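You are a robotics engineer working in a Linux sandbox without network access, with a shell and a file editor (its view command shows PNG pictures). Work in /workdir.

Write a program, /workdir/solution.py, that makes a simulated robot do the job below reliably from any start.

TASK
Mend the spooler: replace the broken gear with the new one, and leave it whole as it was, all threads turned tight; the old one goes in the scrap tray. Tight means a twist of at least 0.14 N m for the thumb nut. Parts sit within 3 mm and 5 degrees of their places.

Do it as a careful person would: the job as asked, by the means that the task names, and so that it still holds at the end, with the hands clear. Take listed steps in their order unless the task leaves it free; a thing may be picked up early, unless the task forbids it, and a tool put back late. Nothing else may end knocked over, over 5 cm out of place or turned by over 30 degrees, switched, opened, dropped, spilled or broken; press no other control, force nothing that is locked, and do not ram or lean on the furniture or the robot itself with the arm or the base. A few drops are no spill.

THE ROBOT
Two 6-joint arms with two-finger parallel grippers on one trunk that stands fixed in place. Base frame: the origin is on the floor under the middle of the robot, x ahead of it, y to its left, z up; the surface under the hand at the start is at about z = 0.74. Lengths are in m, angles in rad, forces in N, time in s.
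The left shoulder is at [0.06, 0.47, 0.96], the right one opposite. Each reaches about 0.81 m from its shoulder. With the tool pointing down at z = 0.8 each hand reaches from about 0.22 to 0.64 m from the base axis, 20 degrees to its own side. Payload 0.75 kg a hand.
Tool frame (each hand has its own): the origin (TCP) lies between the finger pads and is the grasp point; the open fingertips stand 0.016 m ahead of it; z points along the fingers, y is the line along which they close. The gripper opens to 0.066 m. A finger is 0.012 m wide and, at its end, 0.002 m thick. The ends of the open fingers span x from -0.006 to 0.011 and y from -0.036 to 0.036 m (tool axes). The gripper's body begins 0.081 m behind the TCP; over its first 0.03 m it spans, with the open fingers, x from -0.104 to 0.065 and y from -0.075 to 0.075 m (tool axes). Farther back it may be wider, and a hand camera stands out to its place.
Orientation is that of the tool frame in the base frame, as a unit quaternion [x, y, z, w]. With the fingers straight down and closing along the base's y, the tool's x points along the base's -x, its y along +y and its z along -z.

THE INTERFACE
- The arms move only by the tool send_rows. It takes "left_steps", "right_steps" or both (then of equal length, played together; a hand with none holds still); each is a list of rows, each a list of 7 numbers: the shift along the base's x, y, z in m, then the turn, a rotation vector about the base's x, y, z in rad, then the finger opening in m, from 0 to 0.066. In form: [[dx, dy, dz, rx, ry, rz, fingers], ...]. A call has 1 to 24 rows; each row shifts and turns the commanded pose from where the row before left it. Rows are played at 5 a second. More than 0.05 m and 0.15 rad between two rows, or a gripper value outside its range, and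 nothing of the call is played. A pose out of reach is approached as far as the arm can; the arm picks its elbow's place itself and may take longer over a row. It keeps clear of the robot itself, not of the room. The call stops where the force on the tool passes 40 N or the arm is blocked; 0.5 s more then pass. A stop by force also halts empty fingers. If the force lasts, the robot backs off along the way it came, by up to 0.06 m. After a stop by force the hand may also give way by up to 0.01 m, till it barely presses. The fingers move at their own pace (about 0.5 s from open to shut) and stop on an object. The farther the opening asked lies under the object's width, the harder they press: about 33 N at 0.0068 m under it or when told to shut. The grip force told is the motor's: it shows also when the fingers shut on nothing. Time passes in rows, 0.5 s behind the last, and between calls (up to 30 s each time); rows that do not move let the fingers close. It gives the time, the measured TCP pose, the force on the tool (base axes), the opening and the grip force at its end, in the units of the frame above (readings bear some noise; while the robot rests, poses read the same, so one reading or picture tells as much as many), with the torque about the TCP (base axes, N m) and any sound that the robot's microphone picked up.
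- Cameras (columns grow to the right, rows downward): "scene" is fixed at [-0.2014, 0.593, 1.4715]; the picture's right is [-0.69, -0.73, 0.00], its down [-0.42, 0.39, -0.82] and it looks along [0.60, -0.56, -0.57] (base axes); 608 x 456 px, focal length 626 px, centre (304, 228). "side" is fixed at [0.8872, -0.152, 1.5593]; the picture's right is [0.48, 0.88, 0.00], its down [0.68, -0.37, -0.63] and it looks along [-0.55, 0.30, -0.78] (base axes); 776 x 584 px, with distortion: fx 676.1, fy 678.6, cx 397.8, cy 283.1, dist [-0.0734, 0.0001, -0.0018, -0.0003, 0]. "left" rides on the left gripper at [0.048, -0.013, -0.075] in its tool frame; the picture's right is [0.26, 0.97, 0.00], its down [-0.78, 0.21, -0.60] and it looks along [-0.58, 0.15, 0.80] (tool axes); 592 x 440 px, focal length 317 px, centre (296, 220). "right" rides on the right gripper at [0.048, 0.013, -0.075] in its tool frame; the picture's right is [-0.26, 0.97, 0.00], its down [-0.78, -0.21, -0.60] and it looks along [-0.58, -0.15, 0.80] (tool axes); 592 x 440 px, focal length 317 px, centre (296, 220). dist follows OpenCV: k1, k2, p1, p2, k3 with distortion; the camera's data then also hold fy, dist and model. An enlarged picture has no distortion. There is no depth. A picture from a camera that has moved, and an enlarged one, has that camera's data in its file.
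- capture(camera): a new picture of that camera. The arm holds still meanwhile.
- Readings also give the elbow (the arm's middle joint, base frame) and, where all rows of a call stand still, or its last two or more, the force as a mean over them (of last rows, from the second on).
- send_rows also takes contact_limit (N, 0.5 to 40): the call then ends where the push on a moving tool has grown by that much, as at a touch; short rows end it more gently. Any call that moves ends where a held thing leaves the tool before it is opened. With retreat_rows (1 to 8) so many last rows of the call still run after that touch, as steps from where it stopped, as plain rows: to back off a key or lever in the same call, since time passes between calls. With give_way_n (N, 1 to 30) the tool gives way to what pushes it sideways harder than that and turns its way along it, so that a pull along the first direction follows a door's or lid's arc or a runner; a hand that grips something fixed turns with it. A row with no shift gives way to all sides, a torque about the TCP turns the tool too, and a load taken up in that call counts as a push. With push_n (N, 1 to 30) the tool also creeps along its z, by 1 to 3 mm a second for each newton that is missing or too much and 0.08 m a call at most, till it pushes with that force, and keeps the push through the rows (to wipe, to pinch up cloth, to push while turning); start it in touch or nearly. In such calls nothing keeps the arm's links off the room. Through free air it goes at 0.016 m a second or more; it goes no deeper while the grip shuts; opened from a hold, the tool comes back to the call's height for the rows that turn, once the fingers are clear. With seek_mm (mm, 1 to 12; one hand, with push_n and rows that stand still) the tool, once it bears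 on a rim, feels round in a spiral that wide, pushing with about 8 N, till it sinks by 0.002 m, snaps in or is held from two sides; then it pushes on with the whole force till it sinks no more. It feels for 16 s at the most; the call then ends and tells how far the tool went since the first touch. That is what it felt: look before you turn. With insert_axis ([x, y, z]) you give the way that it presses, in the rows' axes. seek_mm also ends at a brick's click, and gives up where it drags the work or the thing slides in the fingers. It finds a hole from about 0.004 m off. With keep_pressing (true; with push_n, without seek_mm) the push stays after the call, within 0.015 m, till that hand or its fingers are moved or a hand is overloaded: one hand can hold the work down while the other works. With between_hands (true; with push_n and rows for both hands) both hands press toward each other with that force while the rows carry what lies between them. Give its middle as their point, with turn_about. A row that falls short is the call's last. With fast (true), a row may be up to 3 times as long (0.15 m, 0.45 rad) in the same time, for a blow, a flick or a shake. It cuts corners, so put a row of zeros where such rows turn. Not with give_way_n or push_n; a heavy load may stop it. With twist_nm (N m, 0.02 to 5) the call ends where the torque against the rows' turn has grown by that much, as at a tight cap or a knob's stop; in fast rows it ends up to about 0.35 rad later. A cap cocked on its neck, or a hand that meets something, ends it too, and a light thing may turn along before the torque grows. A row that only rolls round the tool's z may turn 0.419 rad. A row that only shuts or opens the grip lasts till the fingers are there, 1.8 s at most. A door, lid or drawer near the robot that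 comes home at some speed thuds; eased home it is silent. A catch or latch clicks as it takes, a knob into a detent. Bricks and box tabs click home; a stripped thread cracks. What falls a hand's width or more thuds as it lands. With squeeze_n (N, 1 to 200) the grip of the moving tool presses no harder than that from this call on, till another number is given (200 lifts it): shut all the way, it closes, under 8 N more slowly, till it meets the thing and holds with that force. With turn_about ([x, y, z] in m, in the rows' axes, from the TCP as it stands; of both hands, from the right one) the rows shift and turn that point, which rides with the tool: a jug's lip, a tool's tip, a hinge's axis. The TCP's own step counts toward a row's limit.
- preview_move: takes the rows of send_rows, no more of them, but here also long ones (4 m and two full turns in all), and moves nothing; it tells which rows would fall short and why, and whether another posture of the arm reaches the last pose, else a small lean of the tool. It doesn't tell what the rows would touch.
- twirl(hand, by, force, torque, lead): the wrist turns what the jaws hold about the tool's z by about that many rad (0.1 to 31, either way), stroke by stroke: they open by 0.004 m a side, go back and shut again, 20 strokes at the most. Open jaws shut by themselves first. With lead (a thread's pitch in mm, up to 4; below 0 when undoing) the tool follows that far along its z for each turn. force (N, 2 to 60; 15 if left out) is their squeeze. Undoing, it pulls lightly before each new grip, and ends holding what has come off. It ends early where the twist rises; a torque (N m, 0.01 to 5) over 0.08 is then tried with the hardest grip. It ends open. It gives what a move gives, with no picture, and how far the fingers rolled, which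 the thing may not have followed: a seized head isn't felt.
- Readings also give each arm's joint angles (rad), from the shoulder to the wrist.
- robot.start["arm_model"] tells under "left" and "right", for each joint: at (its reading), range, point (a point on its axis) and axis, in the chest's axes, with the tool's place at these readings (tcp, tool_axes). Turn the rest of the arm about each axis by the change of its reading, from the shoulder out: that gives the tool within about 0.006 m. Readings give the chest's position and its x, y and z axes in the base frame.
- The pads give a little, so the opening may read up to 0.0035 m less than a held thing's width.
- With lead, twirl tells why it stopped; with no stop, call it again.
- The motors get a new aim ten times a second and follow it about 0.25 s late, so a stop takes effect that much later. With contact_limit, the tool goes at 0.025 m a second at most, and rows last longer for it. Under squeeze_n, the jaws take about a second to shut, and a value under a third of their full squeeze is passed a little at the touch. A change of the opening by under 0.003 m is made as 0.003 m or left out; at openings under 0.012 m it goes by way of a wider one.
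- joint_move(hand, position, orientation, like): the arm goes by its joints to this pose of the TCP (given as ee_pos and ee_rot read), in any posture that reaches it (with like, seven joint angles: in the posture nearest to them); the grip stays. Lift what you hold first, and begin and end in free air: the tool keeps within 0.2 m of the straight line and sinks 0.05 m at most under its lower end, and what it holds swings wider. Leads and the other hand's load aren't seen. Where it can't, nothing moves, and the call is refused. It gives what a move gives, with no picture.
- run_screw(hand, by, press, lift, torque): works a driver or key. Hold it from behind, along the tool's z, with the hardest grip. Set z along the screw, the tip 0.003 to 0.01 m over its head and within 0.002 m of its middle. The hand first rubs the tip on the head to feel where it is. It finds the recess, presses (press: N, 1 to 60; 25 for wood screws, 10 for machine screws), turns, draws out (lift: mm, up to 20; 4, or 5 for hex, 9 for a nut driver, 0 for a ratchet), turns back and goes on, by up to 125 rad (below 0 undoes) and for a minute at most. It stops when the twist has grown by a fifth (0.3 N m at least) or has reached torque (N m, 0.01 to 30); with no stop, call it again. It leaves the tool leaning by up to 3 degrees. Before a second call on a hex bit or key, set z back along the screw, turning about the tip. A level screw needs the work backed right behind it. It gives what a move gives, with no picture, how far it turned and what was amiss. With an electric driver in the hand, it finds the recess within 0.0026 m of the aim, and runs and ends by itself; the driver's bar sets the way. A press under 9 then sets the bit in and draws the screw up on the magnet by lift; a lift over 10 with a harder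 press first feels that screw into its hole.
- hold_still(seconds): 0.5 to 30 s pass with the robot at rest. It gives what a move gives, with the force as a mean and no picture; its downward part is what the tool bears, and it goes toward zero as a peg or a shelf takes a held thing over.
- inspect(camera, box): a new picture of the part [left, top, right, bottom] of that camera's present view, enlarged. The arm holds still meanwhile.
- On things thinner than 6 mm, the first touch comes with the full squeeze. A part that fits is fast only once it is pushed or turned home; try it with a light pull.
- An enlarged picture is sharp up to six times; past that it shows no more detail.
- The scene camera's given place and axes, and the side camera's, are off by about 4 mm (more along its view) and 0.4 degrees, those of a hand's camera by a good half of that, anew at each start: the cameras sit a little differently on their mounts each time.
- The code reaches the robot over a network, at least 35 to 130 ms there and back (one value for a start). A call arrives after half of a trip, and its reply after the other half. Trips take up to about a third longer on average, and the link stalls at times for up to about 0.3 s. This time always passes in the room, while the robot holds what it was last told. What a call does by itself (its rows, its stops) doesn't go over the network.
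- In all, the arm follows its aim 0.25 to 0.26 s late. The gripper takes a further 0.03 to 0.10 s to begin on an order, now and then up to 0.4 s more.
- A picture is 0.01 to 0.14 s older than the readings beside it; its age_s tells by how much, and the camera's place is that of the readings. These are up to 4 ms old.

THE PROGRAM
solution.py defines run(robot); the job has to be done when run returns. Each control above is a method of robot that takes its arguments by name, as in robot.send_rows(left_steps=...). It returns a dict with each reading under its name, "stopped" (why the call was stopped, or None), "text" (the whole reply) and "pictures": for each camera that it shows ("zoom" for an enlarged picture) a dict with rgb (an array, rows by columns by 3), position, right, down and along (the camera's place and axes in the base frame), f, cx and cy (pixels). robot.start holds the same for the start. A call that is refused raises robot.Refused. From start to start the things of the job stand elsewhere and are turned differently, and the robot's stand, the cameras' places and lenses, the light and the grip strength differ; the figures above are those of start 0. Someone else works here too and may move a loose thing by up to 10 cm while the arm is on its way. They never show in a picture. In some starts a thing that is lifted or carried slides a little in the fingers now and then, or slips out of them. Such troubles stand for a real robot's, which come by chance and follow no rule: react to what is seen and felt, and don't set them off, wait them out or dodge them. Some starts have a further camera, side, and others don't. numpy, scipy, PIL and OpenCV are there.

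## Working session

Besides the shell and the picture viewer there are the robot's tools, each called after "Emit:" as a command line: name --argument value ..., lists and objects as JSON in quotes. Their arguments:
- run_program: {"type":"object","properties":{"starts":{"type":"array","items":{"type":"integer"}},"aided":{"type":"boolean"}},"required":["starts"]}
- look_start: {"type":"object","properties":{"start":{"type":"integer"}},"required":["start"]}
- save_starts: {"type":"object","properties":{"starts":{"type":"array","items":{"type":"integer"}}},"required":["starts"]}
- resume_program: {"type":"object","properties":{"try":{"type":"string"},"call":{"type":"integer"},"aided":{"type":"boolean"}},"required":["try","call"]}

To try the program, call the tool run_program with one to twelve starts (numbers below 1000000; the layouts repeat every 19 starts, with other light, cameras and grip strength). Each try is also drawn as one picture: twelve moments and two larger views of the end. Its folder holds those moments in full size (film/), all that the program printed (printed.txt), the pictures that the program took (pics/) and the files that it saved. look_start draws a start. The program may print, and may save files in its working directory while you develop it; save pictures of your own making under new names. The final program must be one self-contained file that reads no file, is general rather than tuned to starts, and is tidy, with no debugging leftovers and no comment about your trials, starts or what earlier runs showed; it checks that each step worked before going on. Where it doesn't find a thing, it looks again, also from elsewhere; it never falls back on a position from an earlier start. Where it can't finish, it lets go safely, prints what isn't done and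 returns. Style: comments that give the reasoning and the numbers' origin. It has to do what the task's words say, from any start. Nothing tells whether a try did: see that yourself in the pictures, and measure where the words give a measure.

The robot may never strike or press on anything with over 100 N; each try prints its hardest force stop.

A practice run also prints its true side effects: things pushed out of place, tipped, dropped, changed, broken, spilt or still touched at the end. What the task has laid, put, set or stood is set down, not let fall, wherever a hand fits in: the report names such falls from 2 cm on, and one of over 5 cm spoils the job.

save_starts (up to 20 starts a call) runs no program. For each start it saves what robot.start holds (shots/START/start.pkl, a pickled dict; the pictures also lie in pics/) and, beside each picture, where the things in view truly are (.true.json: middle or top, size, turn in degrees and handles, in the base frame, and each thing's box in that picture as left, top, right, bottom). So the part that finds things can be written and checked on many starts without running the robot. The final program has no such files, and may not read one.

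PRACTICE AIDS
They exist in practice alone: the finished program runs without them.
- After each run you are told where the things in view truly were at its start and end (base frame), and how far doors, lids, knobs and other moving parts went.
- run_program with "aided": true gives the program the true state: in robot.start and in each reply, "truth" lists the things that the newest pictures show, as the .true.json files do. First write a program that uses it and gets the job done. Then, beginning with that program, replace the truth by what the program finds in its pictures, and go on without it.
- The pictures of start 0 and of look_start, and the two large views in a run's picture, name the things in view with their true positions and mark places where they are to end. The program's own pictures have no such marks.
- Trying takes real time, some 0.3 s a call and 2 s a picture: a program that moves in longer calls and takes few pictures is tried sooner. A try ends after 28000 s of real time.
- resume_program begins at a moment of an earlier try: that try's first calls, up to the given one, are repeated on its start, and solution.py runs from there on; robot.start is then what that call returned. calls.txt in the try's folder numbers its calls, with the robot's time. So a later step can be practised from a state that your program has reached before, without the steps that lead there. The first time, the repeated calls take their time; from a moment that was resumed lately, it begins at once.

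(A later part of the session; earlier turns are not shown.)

```bash
cd /workdir && cat src/f_bench.py src/g_plan.py
```

```text
# ---------------------------------------------------------------- what is known of the bench

# How far a thing may be from its noted pose: along and about x, y, z (mm, degrees).
HINGED = (0.15, 0.15, 0.15, 0.3, 0.3, 2)     # the two gears that stay
SEATED = (0.3, 0.3, 0.4, 0.6, 0.6, 1.5)      # a bore has about 0.3 mm of play
THREADED = (0.3, 0.3, 2, 0.6, 0.6, 1.5)
LYING = (15, 15, 0.3, 0.7, 0.7, 8)
FREE = (4, 4, 4, 4, 4, 6)
FALLEN = (8, 8, 7, 14, 14, 14)
HELD = (2.5, 0.5, 2.5, 1, 5, 3)              # in the tool's axes: the pads fix y, and little else


def doubt_from(slack, axes):
    return doubt_of(np.multiply(slack[:3], MM), np.multiply(slack[3:], DEG), axes)


class Thing:
    """T is its pose in the bench frame, or None while it is lost or held. period is the turn
    after which it looks the same, 0 for a round thing. tips are the rotations (degrees) in which
    it can lie on the table, by its hull and its centre of mass; the first is the right way up."""

    def __init__(self, name, mesh, T=None, slack=SEATED, period=2 * np.pi, tips=[(0, 0)], spacing=3 * MM):
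        self.name, self.mesh, self.T, self.slack, self.period = name, mesh, T, slack, period
        self.last = T    # where it was last known to be
        self.dots = mesh.dots(spacing)
        self.middle = (mesh.low + mesh.high) / 2
        self.radius = norm(mesh.high - mesh.low) / 2
        tipped = [spin(x=x * DEG) @ spin(y=y * DEG) for x, y in tips]
        self.rests = np.array([raised(T, -apply(T, mesh.quads)[..., 2].min()) for T in tipped])

    def turning_shows(self, T):
        """Whether a turn about the vertical changes its looks."""
        return self.period > 0 or abs(T[2, 2]) < 0.94

    def turns(self, rest):
        """Turns to try in a search: a step moves the rim by about 8 mm, or a third of a tooth."""
        period = self.period or 2 * np.pi
        count = max(3, int(period * self.radius / (8 * MM))) if self.turning_shows(rest) else 1
        return np.arange(count) * period / count


def grips(hold, depth, headings=range(0, 360, 15), leans=range(-30, 31, 6), pad=3):
    """Tool poses in a part's frame. hold (mm) is the point in it that lies between the pads, and
    depth how far down the fingers that is. A fingertip is 10 mm wide and its middle lies 3 mm off
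    the tool's axis (pad); leaning lowers one of its corners, so the grip rises to match."""
    return [facing((hold + 5 * np.sin(abs(lean) * DEG) * (abs(lean) <= 30) * UP) * MM, heading * DEG, lean * DEG)
            @ shift(-pad * MM, 0, -depth * MM) for heading in headings for lean in leans]


def both_ways(*leans):
    return [sign * lean for lean in leans for sign in (1, -1)]


class Part(Thing):
    """A thing that is taken in hand, and belongs at the pose seat. In mm: width is what the
    gripper reads on it, opening the width for coming and going, and engaged the height over
    which it sits on its pins or shaft. There, the tool may lean by steepest degrees. The spare
    grips are for when something is in the way of the others."""

    def __init__(self, name, mesh, seat, grips, width, opening, engaged, steepest=32, spare=(), **shape):
        super().__init__(name, mesh, seat, **shape)
        self.seat, self.grips, self.steepest = seat, np.array([*grips, *spare]), steepest
        self.grip_costs = np.repeat([0, 10], [len(grips), len(spare)])
        self.width, self.opening, self.engaged = width * MM, opening * MM, engaged * MM
        self.grip = self.hold = None    # while it is held: its pose in the tool frame, and its point between the pads


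class Bench:
    """The spooler's pose B, the things round it, and the hands' errors. A Kalman filter holds
    B and, for each hand, six joint offsets and a small rest that fades as the hand moves on."""

    REST = np.repeat([0.6 * MM, 0.2 * DEG], 3) ** 2
    STAND = stand()

    def __init__(self, robot):
        self.robot = robot
        self.hands = [Hand(robot, "left"), Hand(robot, "right")]
        self.B = shift(z=0.74)
        self.P = np.zeros((30, 30))
        self.P[:6, :6] = np.diag(np.array([0.03, 0.03, 0.004, 0.1 * DEG, 0.1 * DEG, 5 * DEG]) ** 2)
        for hand, slot in zip(self.hands, (6, 18)):
            hand.joint_slots, hand.rest_slots = slice(slot, slot + 6), slice(slot + 6, slot + 12)
            hand.looked_from = hand.tool
            # The task tells of 2 to 6 degrees at the fingertips, but only some millimetres.
            J = hand.chain.forward(hand.q)[1][:3]
            self.P[hand.joint_slots, hand.joint_slots] = np.linalg.inv(
                np.diag((np.array([1, 1, 1.5, 3, 3, 3]) * DEG) ** -2) + J.T @ J / (5 * MM) ** 2)
            self.P[hand.rest_slots, hand.rest_slots] = np.diag(self.REST)

        stubs = np.where(np.isin(np.arange(22), [20, 21, 0, 1, 9, 10, 11, 12, 13]), -1.3, 2.05)
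        axle = shift(z=16 * MM)
        self.plate = Thing("spooler", plate(), np.eye(4))
        self.wheels = [Thing("crank gear", wheel(36, 10), shift(y=CRANK_Y * MM) @ axle, HINGED),
                       Thing("spindle gear", wheel(16, 8), shift(y=SPINDLE_Y * MM) @ axle, HINGED)]
        # The first grips of each part keep the fingertips 1 to 2 mm clear of what it lies on.
        # The steep ones after them serve to set it upright when it has fallen over.
        self.old = Part("broken gear", idler("grey", stubs), axle, grips((0, 0, 6), 12), 42, 60, 29)
        self.new = Part("new gear", idler("orange"), axle, self.old.grips, 42, 60, 29, period=PITCH)
        self.cover = Part("cover", cover(), shift(z=30 * MM), grips((0, 14, 3), 14.2, (90, 270)), 33, 50, 20,
                          spare=[T for y in (-36, -11, 39, 64) for T in grips((0, y, 3), 14.2, (90, 270))])
        # The nut is turned by rolling the tool, so it is held upright and on the tool's axis.
        self.nut = Part("thumb nut", nut(), shift(z=36 * MM),
                        grips((0, 0, 8.4), 10.6, leans=[0], pad=0)
                        + grips((0, 0, 7.2), 13.5, range(0, 360, 45), both_ways(22, 39, 47, 133, 141, 165))
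                        + grips((0, 0, 7.2), 13.5, (90, 270), both_ways(67, 90, 113)),
                        20, 36, 9, steepest=5, period=0, tips=[(0, 0), (44, 0), (90, 0), (180, 0)])
        self.crank = Part("crank", crank(), shift(0, CRANK_Y * MM, 38 * MM),
                          grips((0, 0, 12), 10, (80, 90, 100, 260, 270, 280))
                          + grips((0, 48, 41), 11, (0, 180), both_ways(42, 48, 66, 78, 90, 102))
                          + grips((0, 0, 3.5), 13, (0, 180), both_ways(90, 102, 114, 138))
                          + grips((0, 0, 6), 12, (90, 270), both_ways(148)),
                          21, 44, 12, tips=[(-18.5, 0), (-2.2, 90), (-2.2, -90), (148, 0)])
        self.cone = Part("cone", cone(), shift(0, SPINDLE_Y * MM, 38 * MM),
                         grips((0, 0, 80), 8) + grips((0, 0, 76), 9, (90, 270), both_ways(62, 70, 78, 90, 102, 114))
                         + grips((0, 0, 50), 9, (90, 270), both_ways(78, 90, 102, 114)),
                         28.5, 50, 12, period=0, tips=[(0, 0), (37, 0), (102, 0)])
        self.tray = Thing("scrap tray", tray(), None, LYING, np.pi, spacing=4 * MM)
        self.leaflet = Thing("leaflet", leaflet(), None, LYING, spacing=10 * MM)
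        self.new.T = self.new.last = None
        self.things = [self.tray, self.new, self.old, self.cover, self.nut, self.crank, self.cone, *self.wheels]

    def place(self, thing):
        """A thing's pose in the base frame."""
        return self.B @ thing.T

    def placed(self, *without):
        """The things whose poses on the bench are known."""
        return [t for t in (self.plate, self.leaflet, *self.things) if t.T is not None and t not in without]

    def assembly(self):
        """One mesh of the spooler's opaque parts, as far as it is put together."""
        return joined([t.mesh.moved(t.T) for t in self.placed() if t.slack in (SEATED, HINGED) and t.mesh.opaque])

    def own_body(self, hand):
        """What this hand's camera sees of the robot."""
        gripper = fingers(hand.width) + knuckles(hand.width)
        return [gripper.moved(inv(hand.mount)), self.STAND.moved(inv(hand.camera))]

    @staticmethod
    def find_mount(hand):
        """Each camera sits a few mm off its told place; its own fingers show by how much."""
        view, T = hand.picture(), inv(hand.mount)
        guess = Guess(fingers(hand.width), inv(hand.told_mount), doubt_of(3 * MM, 0.3 * DEG), start=T)
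        fit([view], [guess], [knuckles(hand.width).moved(T)], -T[:3, 2], (16, 8, 4, 2, 2))
        hand.mount = inv(guess.T)
        return guess.support > 0.5

    def expectation(self, hand):
        """How the filter's state nudges the spooler's pose in this hand's camera."""
        moved, rest = gap(hand.tool, hand.looked_from), hand.rest_slots
        keep = np.exp(-norm(moved[:3]) / 0.1 - norm(moved[3:]) / 0.8)
        hand.looked_from, hand.local = hand.tool, hand.local * keep
        self.P[rest] *= keep
        self.P[:, rest] *= keep
        self.P[rest, rest] += np.diag(self.REST) * (1 - 0.9 * keep ** 2)
        H = np.zeros((6, 30))
        H[:, :6] = np.kron(np.eye(2), hand.camera[:3, :3].T)
        H[:, rest] = -H[:, :6] @ lever(self.B[:3, 3] - hand.tool[:3, 3])
        H[:, hand.joint_slots] = H[:, rest] @ hand.chain.forward(hand.q + hand.zero)[1]
        return H

    def learn(self, H, guess):
        S = H @ self.P @ H.T
        gain = self.P @ H.T @ np.linalg.inv(S)
        step = gain @ gap(guess.T, guess.prior)
        self.P -= gain @ (S - guess.covariance) @ gain.T
        self.B = nudged(self.B, step[:6])
        for hand in self.hands:
            hand.zero = hand.zero + step[hand.joint_slots]
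            hand.local = hand.local + step[hand.rest_slots]

    def expected(self, hand, H):
        """A guess for each thing, in this hand's camera."""
        T0, tool = inv(hand.camera) @ self.B, inv(hand.mount)
        guesses = {self.plate: Guess(self.plate.mesh, T0, np.linalg.inv(H @ self.P @ H.T))}
        for thing in self.placed(self.plate, self.leaflet):
            guesses[thing] = Guess(thing.mesh, T0 @ thing.T, doubt_from(thing.slack, T0[:3, :3]), True)
        if hand.held:    # the pads centre it, and it pivots between them
            part = hand.held
            T = tool @ shift(y=-apply(part.grip, part.hold)[1]) @ part.grip
            to_pads = lever(T[:3, :3] @ part.hold)
            guesses[part] = Guess(part.mesh, T, to_pads.T @ doubt_from(HELD, tool[:3, :3]) @ to_pads)
        return guesses

    def other_starts(self, hand, view, guesses, thing, around, reach):
        """Other poses to start a fit from, where this thing may be too far off for it to catch."""
        guess, up = guesses[thing], guesses[self.plate].prior[:3, 2]
        now = {t: g.T for t, g in guesses.items()}
        if thing is self.plate:
            T = search(view, self.assembly(), guess.prior, reach, around, up, np.array([-4, 0, 4]) * DEG)
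            return [{t: T @ inv(guess.prior) @ g.prior if g.rides or g is guess else g.T for t, g in guesses.items()}]
        if thing is hand.held:
            pivot = shift(*apply(guess.prior, thing.hold)) @ pose(hand.mount[:3, :3].T)
            starts = [pivot @ spin(y=angle * DEG) @ inv(pivot) @ guess.prior for angle in (-14, -6, 0, 6, 14)]
        elif thing.slack in (LYING, FREE):
            starts = [guess.prior @ spin(z=k * PITCH / 3) for k in ((-1, 0, 1) if thing.period else [0])]
        else:
            return []
        around = around + [g.mesh.moved(g.T) for g in guesses.values() if g is not guess]
        starts = [search(view, thing.mesh, T, reach, around, up) for T in starts]
        if thing is self.cover:    # its long edges fit wherever it is along its length
            starts += [guess.T @ shift(y=y * MM) for y in (-12, -8, -4, 4, 8, 12)]
        return [{**now, thing: T} for T in starts]

    def look(self, hand, focus=None, reach=0):
        """Take a picture, fit all that should show in it and learn from that. A small thing in
        focus is also taken enlarged; or, with reach, it is sought within that many pixels.
        Tells whether the thing in focus (else the spooler) was seen."""
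        focus = focus or self.plate
        self.views = views = [hand.picture()]
        H = self.expectation(hand)
        expected = self.expected(hand, H)
        T0, around = expected[self.plate].T, self.own_body(hand)
        if self.leaflet.T is not None:
            around.append(self.leaflet.mesh.moved(T0 @ self.leaflet.T))
        middle = apply(expected[focus].T, focus.middle)
        if focus.radius < 0.04 and not reach and views[0].holds(views[0].project(middle)):
            half = np.array([1.35, 1]) * min(0.8 * focus.radius / middle[2] * views[0].f + 20, 180)
            centre = np.clip(views[0].project(middle), half, views[0].size - half)
            views.append(hand.picture([int(v) for v in (*(centre - half), *(centre + half))]))

        def fitted(starts):
            trial = {t: Guess(g.mesh, g.prior, g.doubt, g.rides, starts.get(t)) for t, g in expected.items()}
            fit(views, list(trial.values()), around, T0[:3, 2], (10, 6, 4, 2, 2))
            return trial

        guesses = fitted({})
        for thing in dict.fromkeys([self.plate, focus]):
            doubtful = guesses[thing].shown > 60 and guesses[thing].support < (0.65 if thing is self.cover else 0.4)
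            if doubtful or thing is hand.held or (reach and thing is focus):
                for starts in self.other_starts(hand, views[0], guesses, thing, around, max(reach, 30)):
                    guesses = max(guesses, fitted(starts), key=lambda fits: sum(g.count for g in fits.values()))
        self.guesses = guesses
        standing = [g for t, g in guesses.items() if t is not hand.held]
        if sum(g.count for g in standing) > 0.3 * sum(g.shown for g in standing):
            self.learn(H, guesses[self.plate])
        T0 = inv(hand.camera) @ self.B
        for thing, guess in guesses.items():
            if guess.seen and thing is hand.held:
                thing.grip = hand.mount @ guess.T
            elif guess.seen and thing is not self.plate:    # take over what its place leaves loose
                loose = np.array(thing.slack) * [1, 1, 1, 1, 1, thing.turning_shows(thing.T)] >= 2
                thing.T = thing.last = nudged(thing.T, gap(inv(T0) @ guess.T, thing.T) * loose)
            elif thing.slack == LYING and thing is not hand.held and guess.shown > 100 and guess.support < 0.15:
                thing.T = None    # it should have shown well: someone has moved it
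        return guesses[focus].seen


# ---------------------------------------------------------------- choosing grips, places and ways

def bulk(width):
    """Boxes (low and high corners) that hold the +y half of the gripper, in the tool frame:
    four lengths of a finger, then the rail, the camera, the housing opposite it and the wrist."""
    finger = np.array([[(-4, 0, 10), (10, 4, 16.5)], [(-8, 0, 0), (12, 8, 10)],
                       [(-14, 0, -20), (16, 18, 0)], [(-22, 0, -70), (28, 32, -20)]]) * MM + (0, width / 2, 0)
    body = np.array([[(-35, 0, -100), (35, 77, -62)], [(30, 0, -100), (66, 25, -65)],
                     [(-106, 0, -150), (-30, 28, -85)], [(-45, 0, -230), (45, 45, -100)]]) * MM
    return np.r_[finger, body]


def distance_to(boxes, points):
    points, boxes = np.float32(points), np.float32(boxes)
    outside = (np.maximum(np.maximum(low - points, points - high), 0) for low, high in boxes)
    return np.sqrt(min(np.einsum("ij,ij->i", d, d).min(initial=1) for d in outside))


def clearance(T, width, dots, part=None):
    """The least distance from these dots to the gripper at the pose T, and to the part it holds."""
    dots = apply(inv(T), dots)
    dots = dots[(abs(dots[:, :2]) < 0.14).all(1) & (dots[:, 2] < 0.13)]
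    least = distance_to(bulk(width), np.c_[dots[:, 0], abs(dots[:, 1]), dots[:, 2]])
    if part:
        least = min(least, distance_to([(part.mesh.low, part.mesh.high)], apply(inv(part.grip), dots)))
    return least


def undersides(T, width):
    """The lowest height of each of the gripper's boxes."""
    up = np.stack([T[..., 2, 0], -abs(T[..., 2, 1]), T[..., 2, 2]], -1)
    return T[..., 2, 3:] + (up[..., None, None, :] * bulk(width)).min(-2).sum(-1)


class Planner(Bench):
    STAND_DOTS = Bench.STAND.dots(10 * MM)
    STEEPEST = 52    # degrees of lean at which the gripper's body comes down to the fingertips' level

    def __init__(self, robot):
        super().__init__(robot)
        self.bare = None    # which cells of the chart are bare table
        self.top = None     # and which are table at all
        self.active = None  # the hand that is out of its waiting place

    def lost(self):
        return [t for t in self.things if t.T is None and all(t is not hand.held for hand in self.hands)]

    def obstacles(self, *without):
        return np.concatenate([self.STAND_DOTS] + [apply(self.place(t), t.dots) for t in self.placed(*without)])

    def allows(self, T, part, steepest, leeway=False):
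        """Whether tool poses lean no more than this, and keep the gripper off the table."""
        over_table = undersides(T, part.opening) - self.B[2, 3] - np.repeat([-2, 5], 4) * MM
        return (-T[..., 2, 2] > np.cos((steepest + 6 * leeway) * DEG)) & (over_table.min(-1) > -4 * MM * leeway)

    def strain(self, hand, T, part, steepest):
        """A cost for tool poses: 1 for a lean of 15 degrees, and 1 for an arm that is 5 cm beyond
        its easy range. It rises steeply toward a straight elbow, where the arm is hard to steer.
        Other things being equal, the camera is to look away from the shoulder. The limits are
        wider once the part is held, since a grip never comes out just as planned."""
        stretch, leeway = hand.stretch(T), hand.held is part
        cost = (np.maximum(abs(stretch - 0.41) - 0.11, 0) / 0.05) ** 2 + (np.maximum(stretch - 0.585, 0) / 0.007) ** 2
        cost += (1 + T[..., 2, 2]) / (1 - np.cos(15 * DEG))
        cost += 0.2 * (1 + (unit(T[..., :2, 3] - hand.shoulder[:2]) * T[..., :2, 0]).sum(-1))
        # The nut is not held with a lean, but its thread bears the few degrees that bring it in reach.
        near = stretch < REACH + (4 + 6 * leeway + 14 * (part is self.nut)) * MM
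        return np.where(near & self.allows(T, part, steepest, leeway), cost, np.inf)

    @staticmethod
    def crowding(hand, T, width, dots):
        """A cost for coming within 12 mm of something that stands higher than the fingertips, and
        for a twisted forearm. The wrist keeps off its limits, and off straight, where it flips."""
        least = clearance(T, width, dots[dots[:, 2] > apply(T, (3 * MM, 0, 16.5 * MM))[2] - 0.5 * MM])
        if least < 1.5 * MM:
            return np.inf
        q = hand.posture(T)
        if abs(q[5]) > 2.85 or abs(q[3]) > 2 or not 0.4 < q[4] < 2.1:
            return np.inf
        return (max(12 * MM - least, 0) / (5 * MM)) ** 2 + (max(abs(q[3]) - 0.8, 0) / 0.4) ** 2

    def plan(self, part, targets, costs, steepest=None):
        """The easiest hand, grip and target (bench frame) for taking the part there, or None.
        Options are tried in the order of their cheap costs, till none can beat the best."""
        dots, holder = self.obstacles(part), [hand for hand in self.hands if hand.held is part]
        if holder:
            holds = [(holder[0], inv(part.grip), 0)]
        else:
            limit = self.STEEPEST if part.slack in (LYING, FREE) else part.steepest
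            poses = self.place(part) @ part.grips
            holds = [(hand, grip, strain + 0.3 * (hand is not self.active)) for hand in self.hands
                     for grip, strain in zip(part.grips, self.strain(hand, poses, part, limit) + part.grip_costs)
                     if strain < np.inf]
        options, taking = [], {}
        for k, (hand, grip, strain) in enumerate(holds):
            rough = strain + costs + self.strain(hand, self.B @ targets @ grip, part, steepest or part.steepest)
            options += [(rough[j], k, j) for j in np.argsort(rough)[:40 + 3000 // len(holds)]]
        best, choice = np.inf, None
        for rough, k, j in sorted(options):
            if rough >= best - 0.2:
                break
            hand, grip, _ = holds[k]
            if k not in taking:
                taking[k] = 0 if holder else self.crowding(hand, self.place(part) @ grip, part.opening, dots)
            cost = rough + taking[k]
            if cost < best:
                cost += self.crowding(hand, self.B @ targets[j] @ grip, part.opening, dots)
            if cost < best:
                best, choice = cost, (hand, grip, targets[j])
        return choice

    def room(self, *without):
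        """For each cell of the chart, its distance from the nearest thing."""
        free = np.ones(Chart.GRID.shape[:2], np.uint8)
        for thing in self.placed(self.leaflet, *without):
            cells = np.rint((apply(self.place(thing), thing.dots)[:, :2] - Chart.GRID[0, 0]) / Chart.CELL)
            free[tuple(np.clip(cells.astype(int), 0, np.subtract(free.shape, 1)).T)] = 0
        return cv2.distanceTransform(free, cv2.DIST_L2, 5) * Chart.CELL

    def parking(self, part, rest, onward):
        """Poses on bare table for a part, and their costs. It is bound for the point onward."""
        rooms = cv2.distanceTransform(np.uint8(self.bare), cv2.DIST_L2, 5) * Chart.CELL, self.room(part)
        spots = np.dstack([Chart.GRID, np.full(self.bare.shape, self.B[2, 3])])[::4, ::4]
        # One and the same hand has to reach the spot and, later, the point onward.
        reach = np.min([sum((np.maximum(norm(p - hand.shoulder + 0.22 * UP) - 0.5, 0) / 0.05) ** 2
                            for p in (spots, onward)) for hand in self.hands], 0)
        base = reach + 2 * norm(spots - onward) + np.maximum(0.28 - spots[..., 0], 0) / 0.02
        # The gripper widens upward at about 45 degrees, and what topples needs its own length.
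        berth = 30 * MM + 0.9 * part.mesh.high[2]
        targets, costs = [], []
        for turn in np.arange(-135, 181, 45) * DEG:
            lying, kernel = spin(z=turn) @ rest, np.zeros((61, 61), np.uint8)
            outline = apply(pose(self.B[:3, :3]) @ lying, part.dots)[:, :2]
            kernel[tuple(np.rint(outline / Chart.CELL).astype(int).T + 30)] = 1
            edge, near = (cv2.erode(room, kernel)[::4, ::4] for room in rooms)
            good = (edge > 15 * MM) & (near > 20 * MM)
            crowded = 6 * np.maximum(1 - near / berth, 0) ** 2 + 4 * np.maximum(1 - edge / (berth + 0.02), 0) ** 2
            targets += [shift(x, y) @ lying for x, y, _ in apply(inv(self.B), spots[good])]
            costs += list((base + crowded)[good] + 0.3 * abs(turn))
        best = np.argsort(costs)[:2000]
        return np.reshape(targets, (-1, 4, 4))[best], np.array(costs)[best]

    def righting(self, part, targets, costs, better):
        """The costs of these targets plus those of taking the part again from there, by a grip that
        can set it down in one of the better rests. Only the likeliest targets are worked out."""
        dots, full = self.obstacles(part), np.full(len(targets), np.inf)
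        for grip in part.grips[self.allows(self.B @ better[:, None] @ part.grips, part, self.STEEPEST).any(0)]:
            for hand in self.hands:
                poses = self.B @ targets @ grip
                rough = costs + self.strain(hand, poses, part, self.STEEPEST)
                for j in np.argsort(rough)[:200:4]:
                    if rough[j] < min(full[j], full.min() + 3):
                        full[j] = min(full[j], rough[j] + self.crowding(hand, poses[j], part.opening, dots))
        return full

    def relay(self, part, onward):
        """A plan for setting the part down on its way, as nearly the right way up as a grip allows."""
        for number, rest in enumerate(part.rests):
            targets, costs = self.parking(part, rest, onward)
            if number:
                costs = self.righting(part, targets, costs, part.rests[:number])
            choice = self.plan(part, targets, costs, self.STEEPEST)
            if choice:
                return choice

    def travel(self, hand, goal, width=None):
        """Up, across and down to the goal, no higher than needed to keep 15 mm clear."""
        if self.active not in (hand, None):
            self.withdraw(self.active)
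        self.active = hand
        start, goal, dots = hand.tool, hand.within_reach(goal), self.obstacles()
        floor = self.B[2, 3] + max([0] + [thing.mesh.high[2] for thing in self.lost()])    # those may be anywhere
        wide, part = max(hand.width, width or 0), hand.held

        def clear(T):
            under = min(undersides(T, wide).min(), apply(T @ part.grip, part.dots)[:, 2].min() if part else 9)
            return min(under - floor, clearance(T, wide, dots, part)) > 15 * MM

        lowest = max(start[2, 3], goal[2, 3])
        for height in np.arange(lowest, max(lowest + 0.01, self.B[2, 3] + 0.34), 0.015):
            rise, over = (hand.within_reach(raised(T, height - T[2, 3])) for T in (start, goal))
            first, last = hand.angles(rise), hand.posture(over)
            count = int(max(abs(last - first).max() / 0.12, norm(gap(over, rise)[:3]) / 0.03)) + 1
            path = np.linspace(first, last, count + 1)
            poses = [hand.chain.forward(q + hand.zero)[0] for q in path]
            if all(T[2, 3] > lowest - 0.03 and clear(T) for T in poses):
                break
        if height > start[2, 3] + 2 * MM:
            hand.go(rise, pace=0.02)
        hand.follow(path[1:], rest=1, width=width)
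        if height > goal[2, 3] + 2 * MM:
            hand.go(goal, pace=0.015, rest=1)

    def withdraw(self, hand):
        """To the waiting place: before its own shoulder, where the other arm never comes."""
        self.active = hand
        self.travel(hand, facing(hand.shoulder * (1, 1, 0) + (0.2, 0, self.B[2, 3] + 0.28), 0))
        self.active = None

    def viewpoint(self, hand, point, distance, turn=0.0):
        """A tool pose from which the point shows just above the fingertips in the picture."""
        heading = np.arctan2(*(point - hand.shoulder)[1::-1]) + turn
        for lean in np.arange(10, 61, 5) * DEG:
            T = facing(point, heading, lean) @ shift(x=0.15 * distance, z=-distance)
            if hand.stretch(T) < 0.58:
                break
        dots = self.obstacles()
        while clearance(T, OPEN, dots, hand.held) < 20 * MM:
            T = raised(T, 10 * MM)
        return T
```

```bash
cd /workdir && sed -n 1,290p src/h_job.py
```

```text
# ---------------------------------------------------------------- finding things

class Unfinished(Exception):
    """The job cannot be carried on."""


class Scout(Planner):
    # Places for looking over the table with the left hand, mirrored for the right: x, y, lean.
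    # The fingers hide half of a picture, so it takes several to cover all that a hand can reach.
    STATIONS = ((0.30, 0.12, 10), (0.30, 0.10, -15), (0.32, 0.32, -15), (0.34, 0.30, 10))

    located = False

    def station(self, hand, number, turn):
        x, y, lean = self.STATIONS[number]
        side = np.sign(hand.shoulder[1])
        return facing((x, side * y, self.B[2, 3] + 0.33), side * turn, lean * DEG)

    def begin(self):
        """Find the spooler, and by it the errors of both hands."""
        for hand in self.hands:
            hand.anchor(max(1.04 - hand.tool[2, 3], 10 * MM))
        for hand in self.hands:
            self.withdraw(hand)
        for hand in self.hands:
            for number in range(len(self.STATIONS)):
                self.travel(hand, self.station(hand, number, 0))
                if self.find_mount(hand):
                    break
            else:
                raise Unfinished(f"the {hand.side} camera does not show its fingers")
        self.find_spooler()
        for hand in self.hands:
            seen = 0
            for turn in np.array([0, 45, -45, 20, -20]) * DEG:
                if seen < 3:
                    self.travel(hand, self.viewpoint(hand, self.B[:3, 3] + 0.02 * UP, 0.19, turn))
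                    seen += self.look(hand, reach=30 if seen else 70)
            if not seen:
                raise Retry(f"the {hand.side} camera does not show the spooler")
        self.located = True
        return True

    def find_spooler(self):
        for turn in np.array([0, -30, 30]) * DEG:
            for hand in self.hands[::-1]:    # each by itself: their errors differ and are not known yet
                shots = []
                for number in range(len(self.STATIONS)):
                    self.travel(hand, self.station(hand, number, turn))
                    shots.append((hand.picture(), hand.camera, self.own_body(hand)))
                    score, B = Chart(shots, self.B[2, 3]).find(self.assembly(), np.arange(0, 360, 6) * DEG, 20)
                    if score > 0.28:
                        self.B = B
                        return
        raise Unfinished("the spooler was not found")

    def shot(self, hand, T):
        self.travel(hand, T, None if hand.held else OPEN)
        self.look(hand)
        held = [hand.held.mesh.moved(inv(hand.mount) @ hand.held.grip)] if hand.held else []
        return self.views[0], hand.camera, self.own_body(hand) + held

    def masked(self, shots):
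        """The shots with all that is known on the table added to what hides."""
        return [(view, camera, hiding + [t.mesh.moved(inv(camera) @ self.place(t)) for t in self.placed()])
                for view, camera, hiding in shots]

    def shots_of(self, point, distance, turns):
        hand = min(self.hands, key=lambda hand: norm(point - hand.shoulder) - 0.1 * (hand is self.active))
        return [self.shot(hand, self.viewpoint(hand, point, distance, turn * DEG)) for turn in turns]

    def proposals(self, thing, shots):
        """Ways in which a lost thing may lie, each with its slack: on the table or, if it has been
        handled, also on one of the other things or back on its seat."""
        tiers, found = [(Chart(self.masked(shots), self.B[2, 3], self.top), 0, True, LYING)], []
        if thing.last is not None and isinstance(thing, Part):
            chart, near = Chart(shots, self.B[2, 3], self.top), self.room() < 15 * MM
            tiers += [(chart, height * MM, near, FALLEN) for height in (5, 18, 32)]
            sunk = raised(thing.last, thing.seat[2, 3] - thing.last[2, 3])
            found += [(raised(T, thing.engaged * k / 2), FALLEN) for T in (thing.seat, sunk) for k in range(3)]
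        for chart, height, allowed, slack in tiers:
            for rest in thing.rests:
                score, T = chart.find(thing.mesh.moved(rest), thing.turns(rest), 6, height, allowed)
                T = inv(self.B) @ T
                if score > 0.2:
                    found.append((shift(*T[:2, 3], height) @ spin(z=yaw_of(T)) @ rest, slack))
        return found

    def judge(self, thing, T, slack, shots):
        """Fit a pose to one shot after the other, and then once more for the score: the number of
        outline points on edges, less the quarter that finds one by chance. Each shot's camera may
        be off by about 1.5 mm."""
        shake = np.diag(np.repeat([1.5 * MM, 0.7 * DEG], 3) ** 2)
        S, spread, fits = self.B @ T, np.linalg.inv(doubt_from(slack, np.eye(3))), []
        for view, camera, hiding in shots * 2:
            R = np.kron(np.eye(2), camera[:3, :3])
            fits.append(Guess(thing.mesh, inv(camera) @ S, R.T @ np.linalg.inv(spread + shake) @ R))
            fit([view], fits[-1:], hiding, camera[2, :3], (10, 5, 3, 2))
            if fits[-1].seen:
                S, spread = camera @ fits[-1].T, R @ fits[-1].covariance @ R.T
        count, shown = np.sum([(g.count, g.shown) for g in fits[len(shots):]], 0)
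        step = gap(inv(self.B) @ S, T) * (np.array(slack) >= 2)
        # Lying on the table is likelier than on something. An upturned nut has the outline of an
        # upright one, and scores alike as either; an upright one scores 0.6 as much as upturned.
        favour = (1.15 if slack == LYING else 1) * (1.3 if thing is self.nut and T[2, 2] < -0.9 else 1)
        return (count - shown / 4) * favour, count / max(shown, 1), nudged(T, step), slack

    def pick_out(self, thing, shots):
        """Seek a lost thing in these shots, and make sure of it and of its pose from nearby."""
        def ranked(shots, more=()):
            masked = self.masked(shots)
            judged = [self.judge(thing, T, slack, masked) for T, slack in (*self.proposals(thing, shots), *more)]
            return sorted((j for j in judged if j[0] > 0), key=lambda j: -j[0])

        visited = []
        for _, _, T, slack in ranked(shots):
            point = apply(self.B @ T, thing.middle)
            if len(visited) < 2 and all(norm(point - other) > 0.04 for other in visited):
                visited.append(point)
                close = self.shots_of(point, 0.09 + thing.radius, (0, 60))
                for score, support, T, slack in ranked(close, [(T, slack)])[:1]:
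                    # Among the spooler's many edges, a shape that is not there scores up to 50.
                    if support > 0.3 and score > (15 if slack == LYING else 30 if support > 0.5 else 70):
                        thing.T = thing.last = T
                        thing.slack = LYING if slack == LYING else FREE
                        return

    def find_leaflet(self, shots):
        """It is only in the way, so its colour is enough: paper, with table before and beside it.
        It stands behind the spooler, if at all; the floor beside the table has its colour too."""
        points, colours, _ = top_view(leaflet(60))
        beside = [(20 * MM, y * MM, 0) for y in (-250, -230, 230, 250)] * 4
        before = [(-12 * MM, y * MM, 0) for y in range(-200, 201, 12)]
        behind = (abs(Chart.GRID - self.B[:2, 3] - (0.16, 0)) < (0.13, 0.25)).all(-1)
        pattern, turns = (points, colours, np.array(beside + before)), np.arange(-30, 31, 2) * DEG
        score, T = Chart(self.masked(shots), self.B[2, 3]).scan(pattern, turns, behind)[0]
        if score > 0.3:
            self.leaflet.T = inv(self.B) @ T

    def find_lost(self, things=None):
        """Find what is lost: first near where it was, then all over the table."""
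        def missing():
            return [thing for thing in self.lost() if thing in (things or self.things)]

        for thing in missing():
            if thing.last is not None:
                point = apply(self.B @ thing.last, thing.middle) * (1, 1, 0) + self.B[2, 3] * UP
                self.pick_out(thing, self.shots_of(point, 0.25, (0, 60, -60)))
        for turn in np.array([0, -35, 35]) * DEG:
            if missing():
                hands = sorted(self.hands, key=lambda hand: hand is not self.active)
                shots = [self.shot(hand, self.station(hand, number, turn))
                         for hand in hands for number in range(len(self.STATIONS))]
                if self.bare is None:
                    self.find_leaflet(shots)
                    self.bare, self.top = Chart(self.masked(shots), self.B[2, 3]).table()
                for thing in missing():
                    self.pick_out(thing, shots)
        if missing():
            raise Unfinished("not found: the " + ", the ".join(thing.name for thing in missing()))


# ---------------------------------------------------------------- the job

class Mechanic(Scout):
    STROKE = 2.6    # the roll joint ends at 3.05 rad either way
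    LEAD = 1 * MM   # the nut has an M6 thread

    def persist(self, attempt, stock):
        """Repeat an attempt till it tells of success. Whatever goes wrong, the next one starts from
        what is then seen and felt; with stock, whatever has gone missing is found first."""
        troubled = False
        for _ in range(20):
            try:
                if troubled:
                    self.recover()
                troubled = False
                if stock and self.located:
                    self.take_stock()
                if attempt():
                    return
            except (Retry, self.robot.Refused) as trouble:
                print("Trying again:", trouble)
                troubled = True
        raise Unfinished("too many attempts have failed")

    def bring(self, part, aims, finish):
        """Take a part to one of the poses that aims() lists with their costs, and finish there.
        Where no grip serves both ends, the part is set down between and taken anew."""
        onward = apply(self.B, aims()[0][0][:3, 3])
        if part.T is not None:
            choice = self.plan(part, *aims()) or self.relay(part, onward)
            if not choice:
                raise Unfinished(f"no grip reaches the {part.name}")
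            self.pick(choice[0], part, choice[1])
            self.take_stock()
        choice = self.plan(part, *aims())
        if choice and finish(choice[0], part, choice[2]):
            return True
        if self.active.held:
            relay = self.relay(part, onward)
            if not relay:
                raise Unfinished(f"no place to set down the {part.name}")
            self.lay(relay[0], part, relay[2])
            if choice:    # it would not go on: it may have been misjudged from the first, so seek it anew
                part.T = None
        return False

    def take_stock(self):
        """With a part in hand, only the tray is worth a search."""
        carried = self.active and self.active.held
        if not carried or carried is self.old:
            self.find_lost([self.tray] if carried else None)
        if self.nut.T is not None and self.nut.slack == FREE and self.on_stud():
            self.nut.T, self.nut.slack = raised(self.nut.seat, self.nut.T[2, 3] - self.nut.seat[2, 3]), THREADED

    def recover(self):
        """Back off upward, letting go of what is not carried."""
        hand = self.active
        if hand is None:
            return
        if hand.lost_hold():
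            part, hand.held = hand.held, None
            part.last = inv(self.B) @ hand.tool @ part.grip
        hand.relax()
        if not hand.held and hand.order == 0:
            hand.grip(hand.width + 14 * MM)
        rise = 30 * MM if hand.tool[2, 3] < self.B[2, 3] + 0.3 else -30 * MM    # unless it is high up already
        hand.go(hand.within_reach(raised(hand.tool, rise)), pace=6 * MM)
        hand.anchor(10 * MM)

    # -------- taking

    def pick(self, hand, part, grip):
        threaded = part is self.nut and self.on_stud()
        self.reach_for(hand, part, self.nut_grip(hand, self.STROKE) if threaded else grip)
        if threaded:
            self.unscrew(hand)
        else:
            hand.held, part.T = part, None
        rise = 8 * MM + (part.engaged if part.slack != LYING else 10 * MM)
        hand.go(hand.within_reach(raised(hand.tool, rise)), pace=4 * MM)
        self.look(hand, part)

    def reach_for(self, hand, part, grip):
        def goal(height):
            return raised(hand.within_reach(self.place(part) @ grip), height)

        part.hold = apply(grip, (2 * MM, 0, 11 * MM))
        self.travel(hand, goal(0) @ shift(z=-0.07), part.opening)
        self.sight(hand, part, 40)
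        hand.go(goal(18 * MM), pace=0.015)
        hand.settle(goal(18 * MM), across=1.5 * MM, height=3 * MM)
        self.sight(hand, part)
        self.close_on(hand, part, goal(0))

    def sight(self, hand, thing, reach=0):
        """Look at a thing that has to be there. A loose one that is farther off than the hands'
        errors explain counts as lost, for a fit that goes far may catch on the wrong edges."""
        before = thing.T
        seen = self.look(hand, thing, reach) or (thing.T is not None and self.look(hand, thing, 40))
        if thing.slack in (LYING, FREE):
            if not seen or norm(gap(thing.T, before)[:3]) > (15 if thing is self.tray else 8) * MM:
                thing.T = None
                raise Retry(f"the {thing.name} is not where it was")
        elif not seen and not self.guesses[self.plate].seen:
            raise Retry("the spooler does not show")

    def close_on(self, hand, part, T):
        left = hand.advance(T, step=3 * MM)
        if left > 2.5 * MM:
            raise Retry(f"the fingers met something on the way to the {part.name}")
        T = raised(T, max(left, 0))
        hand.settle(T, across=1 * MM, height=1.2 * MM, tries=8)
        if norm(gap(T, hand.tool)[:3]) > 3 * MM:
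            raise Retry(f"the fingers did not come to rest at the {part.name}")
        hand.relax()
        hand.grip(0)
        part.grip = inv(hand.tool) @ self.place(part)
        if abs(hand.width - part.width) > 5 * MM:
            part.T = None
            raise Retry(f"the fingers missed the {part.name}")

    # -------- setting down

    def carrying(self, hand, target, height):
        """The tool pose that holds the part this high over the target."""
        grip = hand.held.grip
```

```bash
cd /workdir && sed -n 290,540p src/h_job.py
```

```text
        grip = hand.held.grip
        return raised(hand.within_reach(self.B @ target @ inv(grip), grip[:3, 3]), height)

    def let_go(self, hand, part, T, slack):
        hand.held, part.T, part.last, part.slack = None, T, T, slack
        hand.grip(part.width + 14 * MM)
        hand.relax()
        hand.go(hand.within_reach(raised(hand.tool, 28 * MM)), pace=5 * MM)

    def lay(self, hand, part, target):
        """Set the part down on the table, or in the tray."""
        goal = partial(self.carrying, hand, target)
        self.travel(hand, goal(20 * MM))
        self.look(hand, part)
        hand.settle(goal(8 * MM), part.grip[:3, 3], across=2 * MM, height=3 * MM)
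        # Heights away from the spooler are good to a few mm, so the table is felt for.
        if hand.advance(goal(-5 * MM), part.grip[:3, 3]) > 10 * MM:
            self.bare &= norm(Chart.GRID - apply(self.B @ target, part.middle)[:2]) > 0.04
            raise Retry(f"something lies where the {part.name} was to go")
        self.let_go(hand, part, target, LYING)
        self.sight(hand, part, 30)
        return True

    def park(self, part):
        if part.T is not None and part.slack == LYING:
            return True
        return self.bring(part, lambda: self.parking(part, part.rests[0], self.B[:3, 3]), self.lay)

    def scrap(self):
        old, tray = self.old, self.tray

        def in_tray():
            turns = np.arange(0, 360, 15) * DEG
            return np.array([tray.T @ shift(z=4 * MM) @ spin(z=turn) for turn in turns]), 0 * turns

        def lay_in(hand, _, target):
            planned = tray.T
            self.travel(hand, self.carrying(hand, target, 0) @ shift(z=-0.06))
            self.sight(hand, tray, 40)
            return self.lay(hand, old, tray.T @ inv(planned) @ target)

        def scrapped():
            return old.T is not None and tray.T is not None and \
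                (abs(apply(inv(tray.T) @ old.T, old.middle)) < (0.028, 0.038, 0.014)).all()

        if scrapped() or (self.bring(old, in_tray, lay_in) and scrapped()):
            self.things.remove(old)
        return old not in self.things

    # -------- putting together

    def insert(self, hand, part, target, depth=0.0):
        """Lower the part onto its pins or shaft, and tell whether it got within depth of the target.
        A bore catches from 1.3 mm off, about as far as friction scatters a small move. So the
        part is lowered gently, and where it meets a rim it is lifted and aimed anew."""
        goal = partial(self.carrying, hand, target)
        self.travel(hand, goal(part.engaged + 10 * MM))
        left, hand.snapped = part.engaged, False
        for peck in range(12):
            if peck % 3 == 0:
                self.look(hand, part)
                hand.settle(goal(left + 6 * MM), part.grip[:3, 3], height=2 * MM)
                self.look(hand, part)
            aside = shift(*(peck >= 4) * MM * np.array([np.cos(2.4 * peck), np.sin(2.4 * peck)]))
            hand.settle(aside @ goal(left + 4 * MM), part.grip[:3, 3], 0.6 * MM, 2 * MM, tries=3)
            left = hand.advance(aside @ goal(-1 * MM), part.grip[:3, 3]) - 1 * MM
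            if left < depth + 2.5 * MM or hand.snapped:
                return True
            hand.go(goal(left + 5 * MM), pressing=True)
        hand.go(goal(part.engaged + 10 * MM), pace=4 * MM)
        return False

    def sits(self, hand, part, target):
        """Judge by a fit that is free to find the part anywhere near."""
        seen = self.look(hand, part)
        if part.T is None or not seen:
            return False
        off = gap(part.T, target)
        if norm(off[:3]) > 2 * MM or norm(off[3:5]) > 2.5 * DEG or (part is self.crank and abs(off[5]) > 3.5 * DEG):
            return False
        part.T, part.slack = target, SEATED
        return True

    def seat(self, hand, part, target):
        if not self.insert(hand, part, target):
            return False
        # Crank and cone snap onto their shafts at about 15 N; at 26 N the fingers slide on them.
        snaps = part in (self.crank, self.cone)
        hand.press(22 if snaps else 4, part.grip[:3, 3])
        hand.relax()
        self.let_go(hand, part, target, FREE)
        return self.sits(hand, part, target) and (hand.snapped or not snaps)

    def mount(self, part):
        # A round part may go on in any turn, though the cone is best left as it was.
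        count = 22 if part is self.new else 24 if part is self.cone else 1
        turns = np.arange(count) * 2 * np.pi / count
        targets = np.array([part.seat @ spin(z=turn) for turn in turns]), 3.0 * (part is self.cone) * (turns > 0)
        return self.bring(part, lambda: targets, self.seat)

    # -------- the nut

    def mount_nut(self):
        nut, turns = self.nut, np.arange(0, 360, 15) * DEG
        targets = np.array([nut.seat @ spin(z=turn) for turn in turns]), 0 * turns
        if nut.T is None or nut.slack in (LYING, FREE):
            return self.bring(nut, lambda: targets, self.screw_on)
        choice = self.plan(nut, *targets)
        if choice and nut.slack == THREADED:    # an attempt was cut short with the nut on its stud
            self.reach_for(choice[0], nut, self.nut_grip(choice[0], -self.STROKE))
            return self.tighten(choice[0])
        if self.park(nut):    # it would not screw home: take it off, and see anew which way up it is
            nut.T = None
        return False

    def on_stud(self):
        return norm(self.nut.T[:2, 3]) < 2.5 * MM and lean_of(self.nut.T) < 12 * DEG

    def nut_grip(self, hand, winding):
        T = self.place(self.nut)
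        upright = hand.within_reach(T @ self.nut.grips[0], (0, 0, 10 * MM))
        return inv(T) @ hand.wound(upright, winding)

    def nut_height(self, hand):
        """How far the nut is above its seat."""
        T = inv(self.B) @ hand.tool @ self.nut.grip if hand.held else self.nut.T
        return T[2, 3] - self.nut.seat[2, 3]

    def turn_nut(self, hand, angle, **options):
        hand.roll(angle, **options)
        self.nut.T = self.nut.last = raised(self.nut.T, -self.LEAD * angle / (2 * np.pi))

    def regrip(self, hand, winding):
        """Let go of the nut on its stud, roll the wrist back and take it again. The arm may sink
        by some mm in a roll, so the fingertips are first lifted well clear of the cover."""
        nut = self.nut
        hand.relax()
        hand.grip(nut.opening)
        above = raised(self.place(nut) @ self.nut_grip(hand, hand.winding(hand.q)), 7 * MM)
        hand.settle(above, across=2.5 * MM, height=2 * MM)
        hand.relax()
        hand.roll(winding - hand.winding(hand.q))
        self.look(hand, nut)
        self.close_on(hand, nut, self.place(nut) @ self.nut_grip(hand, winding))

    def unscrew(self, hand):
        nut = self.nut
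        nut.slack = THREADED
        for stroke in range(16):
            if stroke:
                self.regrip(hand, self.STROKE)
            self.turn_nut(hand, -2 * self.STROKE)
            if self.nut_height(hand) > 5.9 * MM - 0.1 * MM * stroke:    # the thread lets go at about 6 mm
                # Pull lightly. The fingers may slide instead, so it is the picture that tells.
                risen = hand.advance(raised(hand.tool, 5 * MM), way=1) < 1.5 * MM
                hand.held, on_stud, nut.T = nut, nut.T, None
                seen = self.look(hand, nut)
                if (seen and self.nut_height(hand) > 8.5 * MM) or (risen and not seen):
                    return
                hand.held, nut.T = None, on_stud
        raise Retry("the thumb nut does not come off")

    def screw_on(self, hand, nut, target):
        if norm(nut.grip[:2, 3]) > 2 * MM or lean_of(DOWN @ nut.grip) > 4 * DEG:
            return False    # it would wobble as the tool rolls: set it down and take it anew
        target = inv(self.B) @ hand.wound(self.B @ target @ inv(nut.grip), -self.STROKE) @ nut.grip
        if not self.insert(hand, nut, target, 4.8 * MM):    # it rests 5 to 6 mm high on the thread's start
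            return False
        nut.T, nut.slack, hand.held = raised(nut.seat, self.nut_height(hand)), THREADED, None
        return self.tighten(hand)

    def tighten(self, hand):
        """A stroke lowers the nut by 0.8 mm, and pictures give its height to 0.5 mm. So it is run
        down in whole strokes to 1.6 mm, and from there on with an eye on the twist."""
        nut, idle = self.nut, []
        for stroke in range(14):
            if stroke:
                self.regrip(hand, -self.STROKE)
            if self.nut_height(hand) > 4 * MM:
                hand.relax()
                hand.press(4, nut.grip[:3, 3])    # a light push lets the thread catch
            if self.nut_height(hand) > 1.6 * MM:
                for _ in range(4):
                    self.turn_nut(hand, self.STROKE / 2, twist_nm=0.18)
                    idle.append(hand.twist)
            elif self.turn_home(hand, np.median(idle or [0])):
                self.let_go(hand, nut, nut.T, THREADED)
                if self.look(hand, nut) and abs(self.nut_height(hand)) < 1.2 * MM:
                    nut.T, nut.slack = nut.seat, SEATED
                    return True
                break
        nut.T, nut.slack = raised(nut.seat, max(self.nut_height(hand), 0)), SEATED
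        raise Retry("the thumb nut does not screw home")

    def turn_home(self, hand, idle):
        """One stroke in short pieces; tells whether the nut got tight. Once it bears, the twist
        grows by about 0.35 N m a radian. 0.14 N m is asked; the rest covers friction and the
        reading's noise of 0.03. A weak grip slips earlier, and then a longer mean has to do."""
        twists = [0] * 10
        while hand.winding(hand.q) < self.STROKE:
            self.turn_nut(hand, 0.05 if max(twists[-2:]) > 0.1 else 0.2)
            twists.append(idle - hand.twist)
            if np.mean(twists[-3:]) > 0.25 or np.mean(twists[-10:]) > 0.2:
                return True
        return False

    # -------- the whole

    def steps(self):
        """The leaflet's order backward as far as the gear, and forward again."""
        return ([("finding the spooler", self.begin)]
                + [(f"taking off the {part.name}", partial(self.park, part))
                   for part in (self.cone, self.crank, self.nut, self.cover)]
                + [("putting the broken gear in the scrap tray", self.scrap)]
                + [(f"putting on the {part.name}", self.mount_nut if part is self.nut else partial(self.mount, part))
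                   for part in (self.new, self.cover, self.nut, self.crank, self.cone)])

    def stand_down(self):
        """One attempt at setting down what is still in hand, and at getting the hand out of the way."""
        hand = self.active
        choice = hand and hand.held and self.relay(hand.held, self.B[:3, 3])
        if choice:
            self.lay(hand, hand.held, choice[2])
        elif hand and hand.held:    # no place is free: lower it where it is, till it bears on something
            hand.advance(raised(hand.tool, self.B[2, 3] - hand.tool[2, 3]), step=6 * MM)
            self.let_go(hand, hand.held, None, FREE)
        if hand:
            self.withdraw(hand)
        return True


def run(robot):
    mechanic = Mechanic(robot)
    steps = mechanic.steps()
    try:
        while steps:
            mechanic.persist(steps[0][1], stock=True)
            steps.pop(0)
        print("The spooler is mended.")
    except Unfinished as reason:
        print(f"Giving up: {reason}. Not done: {'; '.join(name for name, _ in steps)}.")
    try:
        mechanic.persist(mechanic.stand_down, stock=False)
    except Unfinished:
        print("The hand could not be taken clear.")
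```

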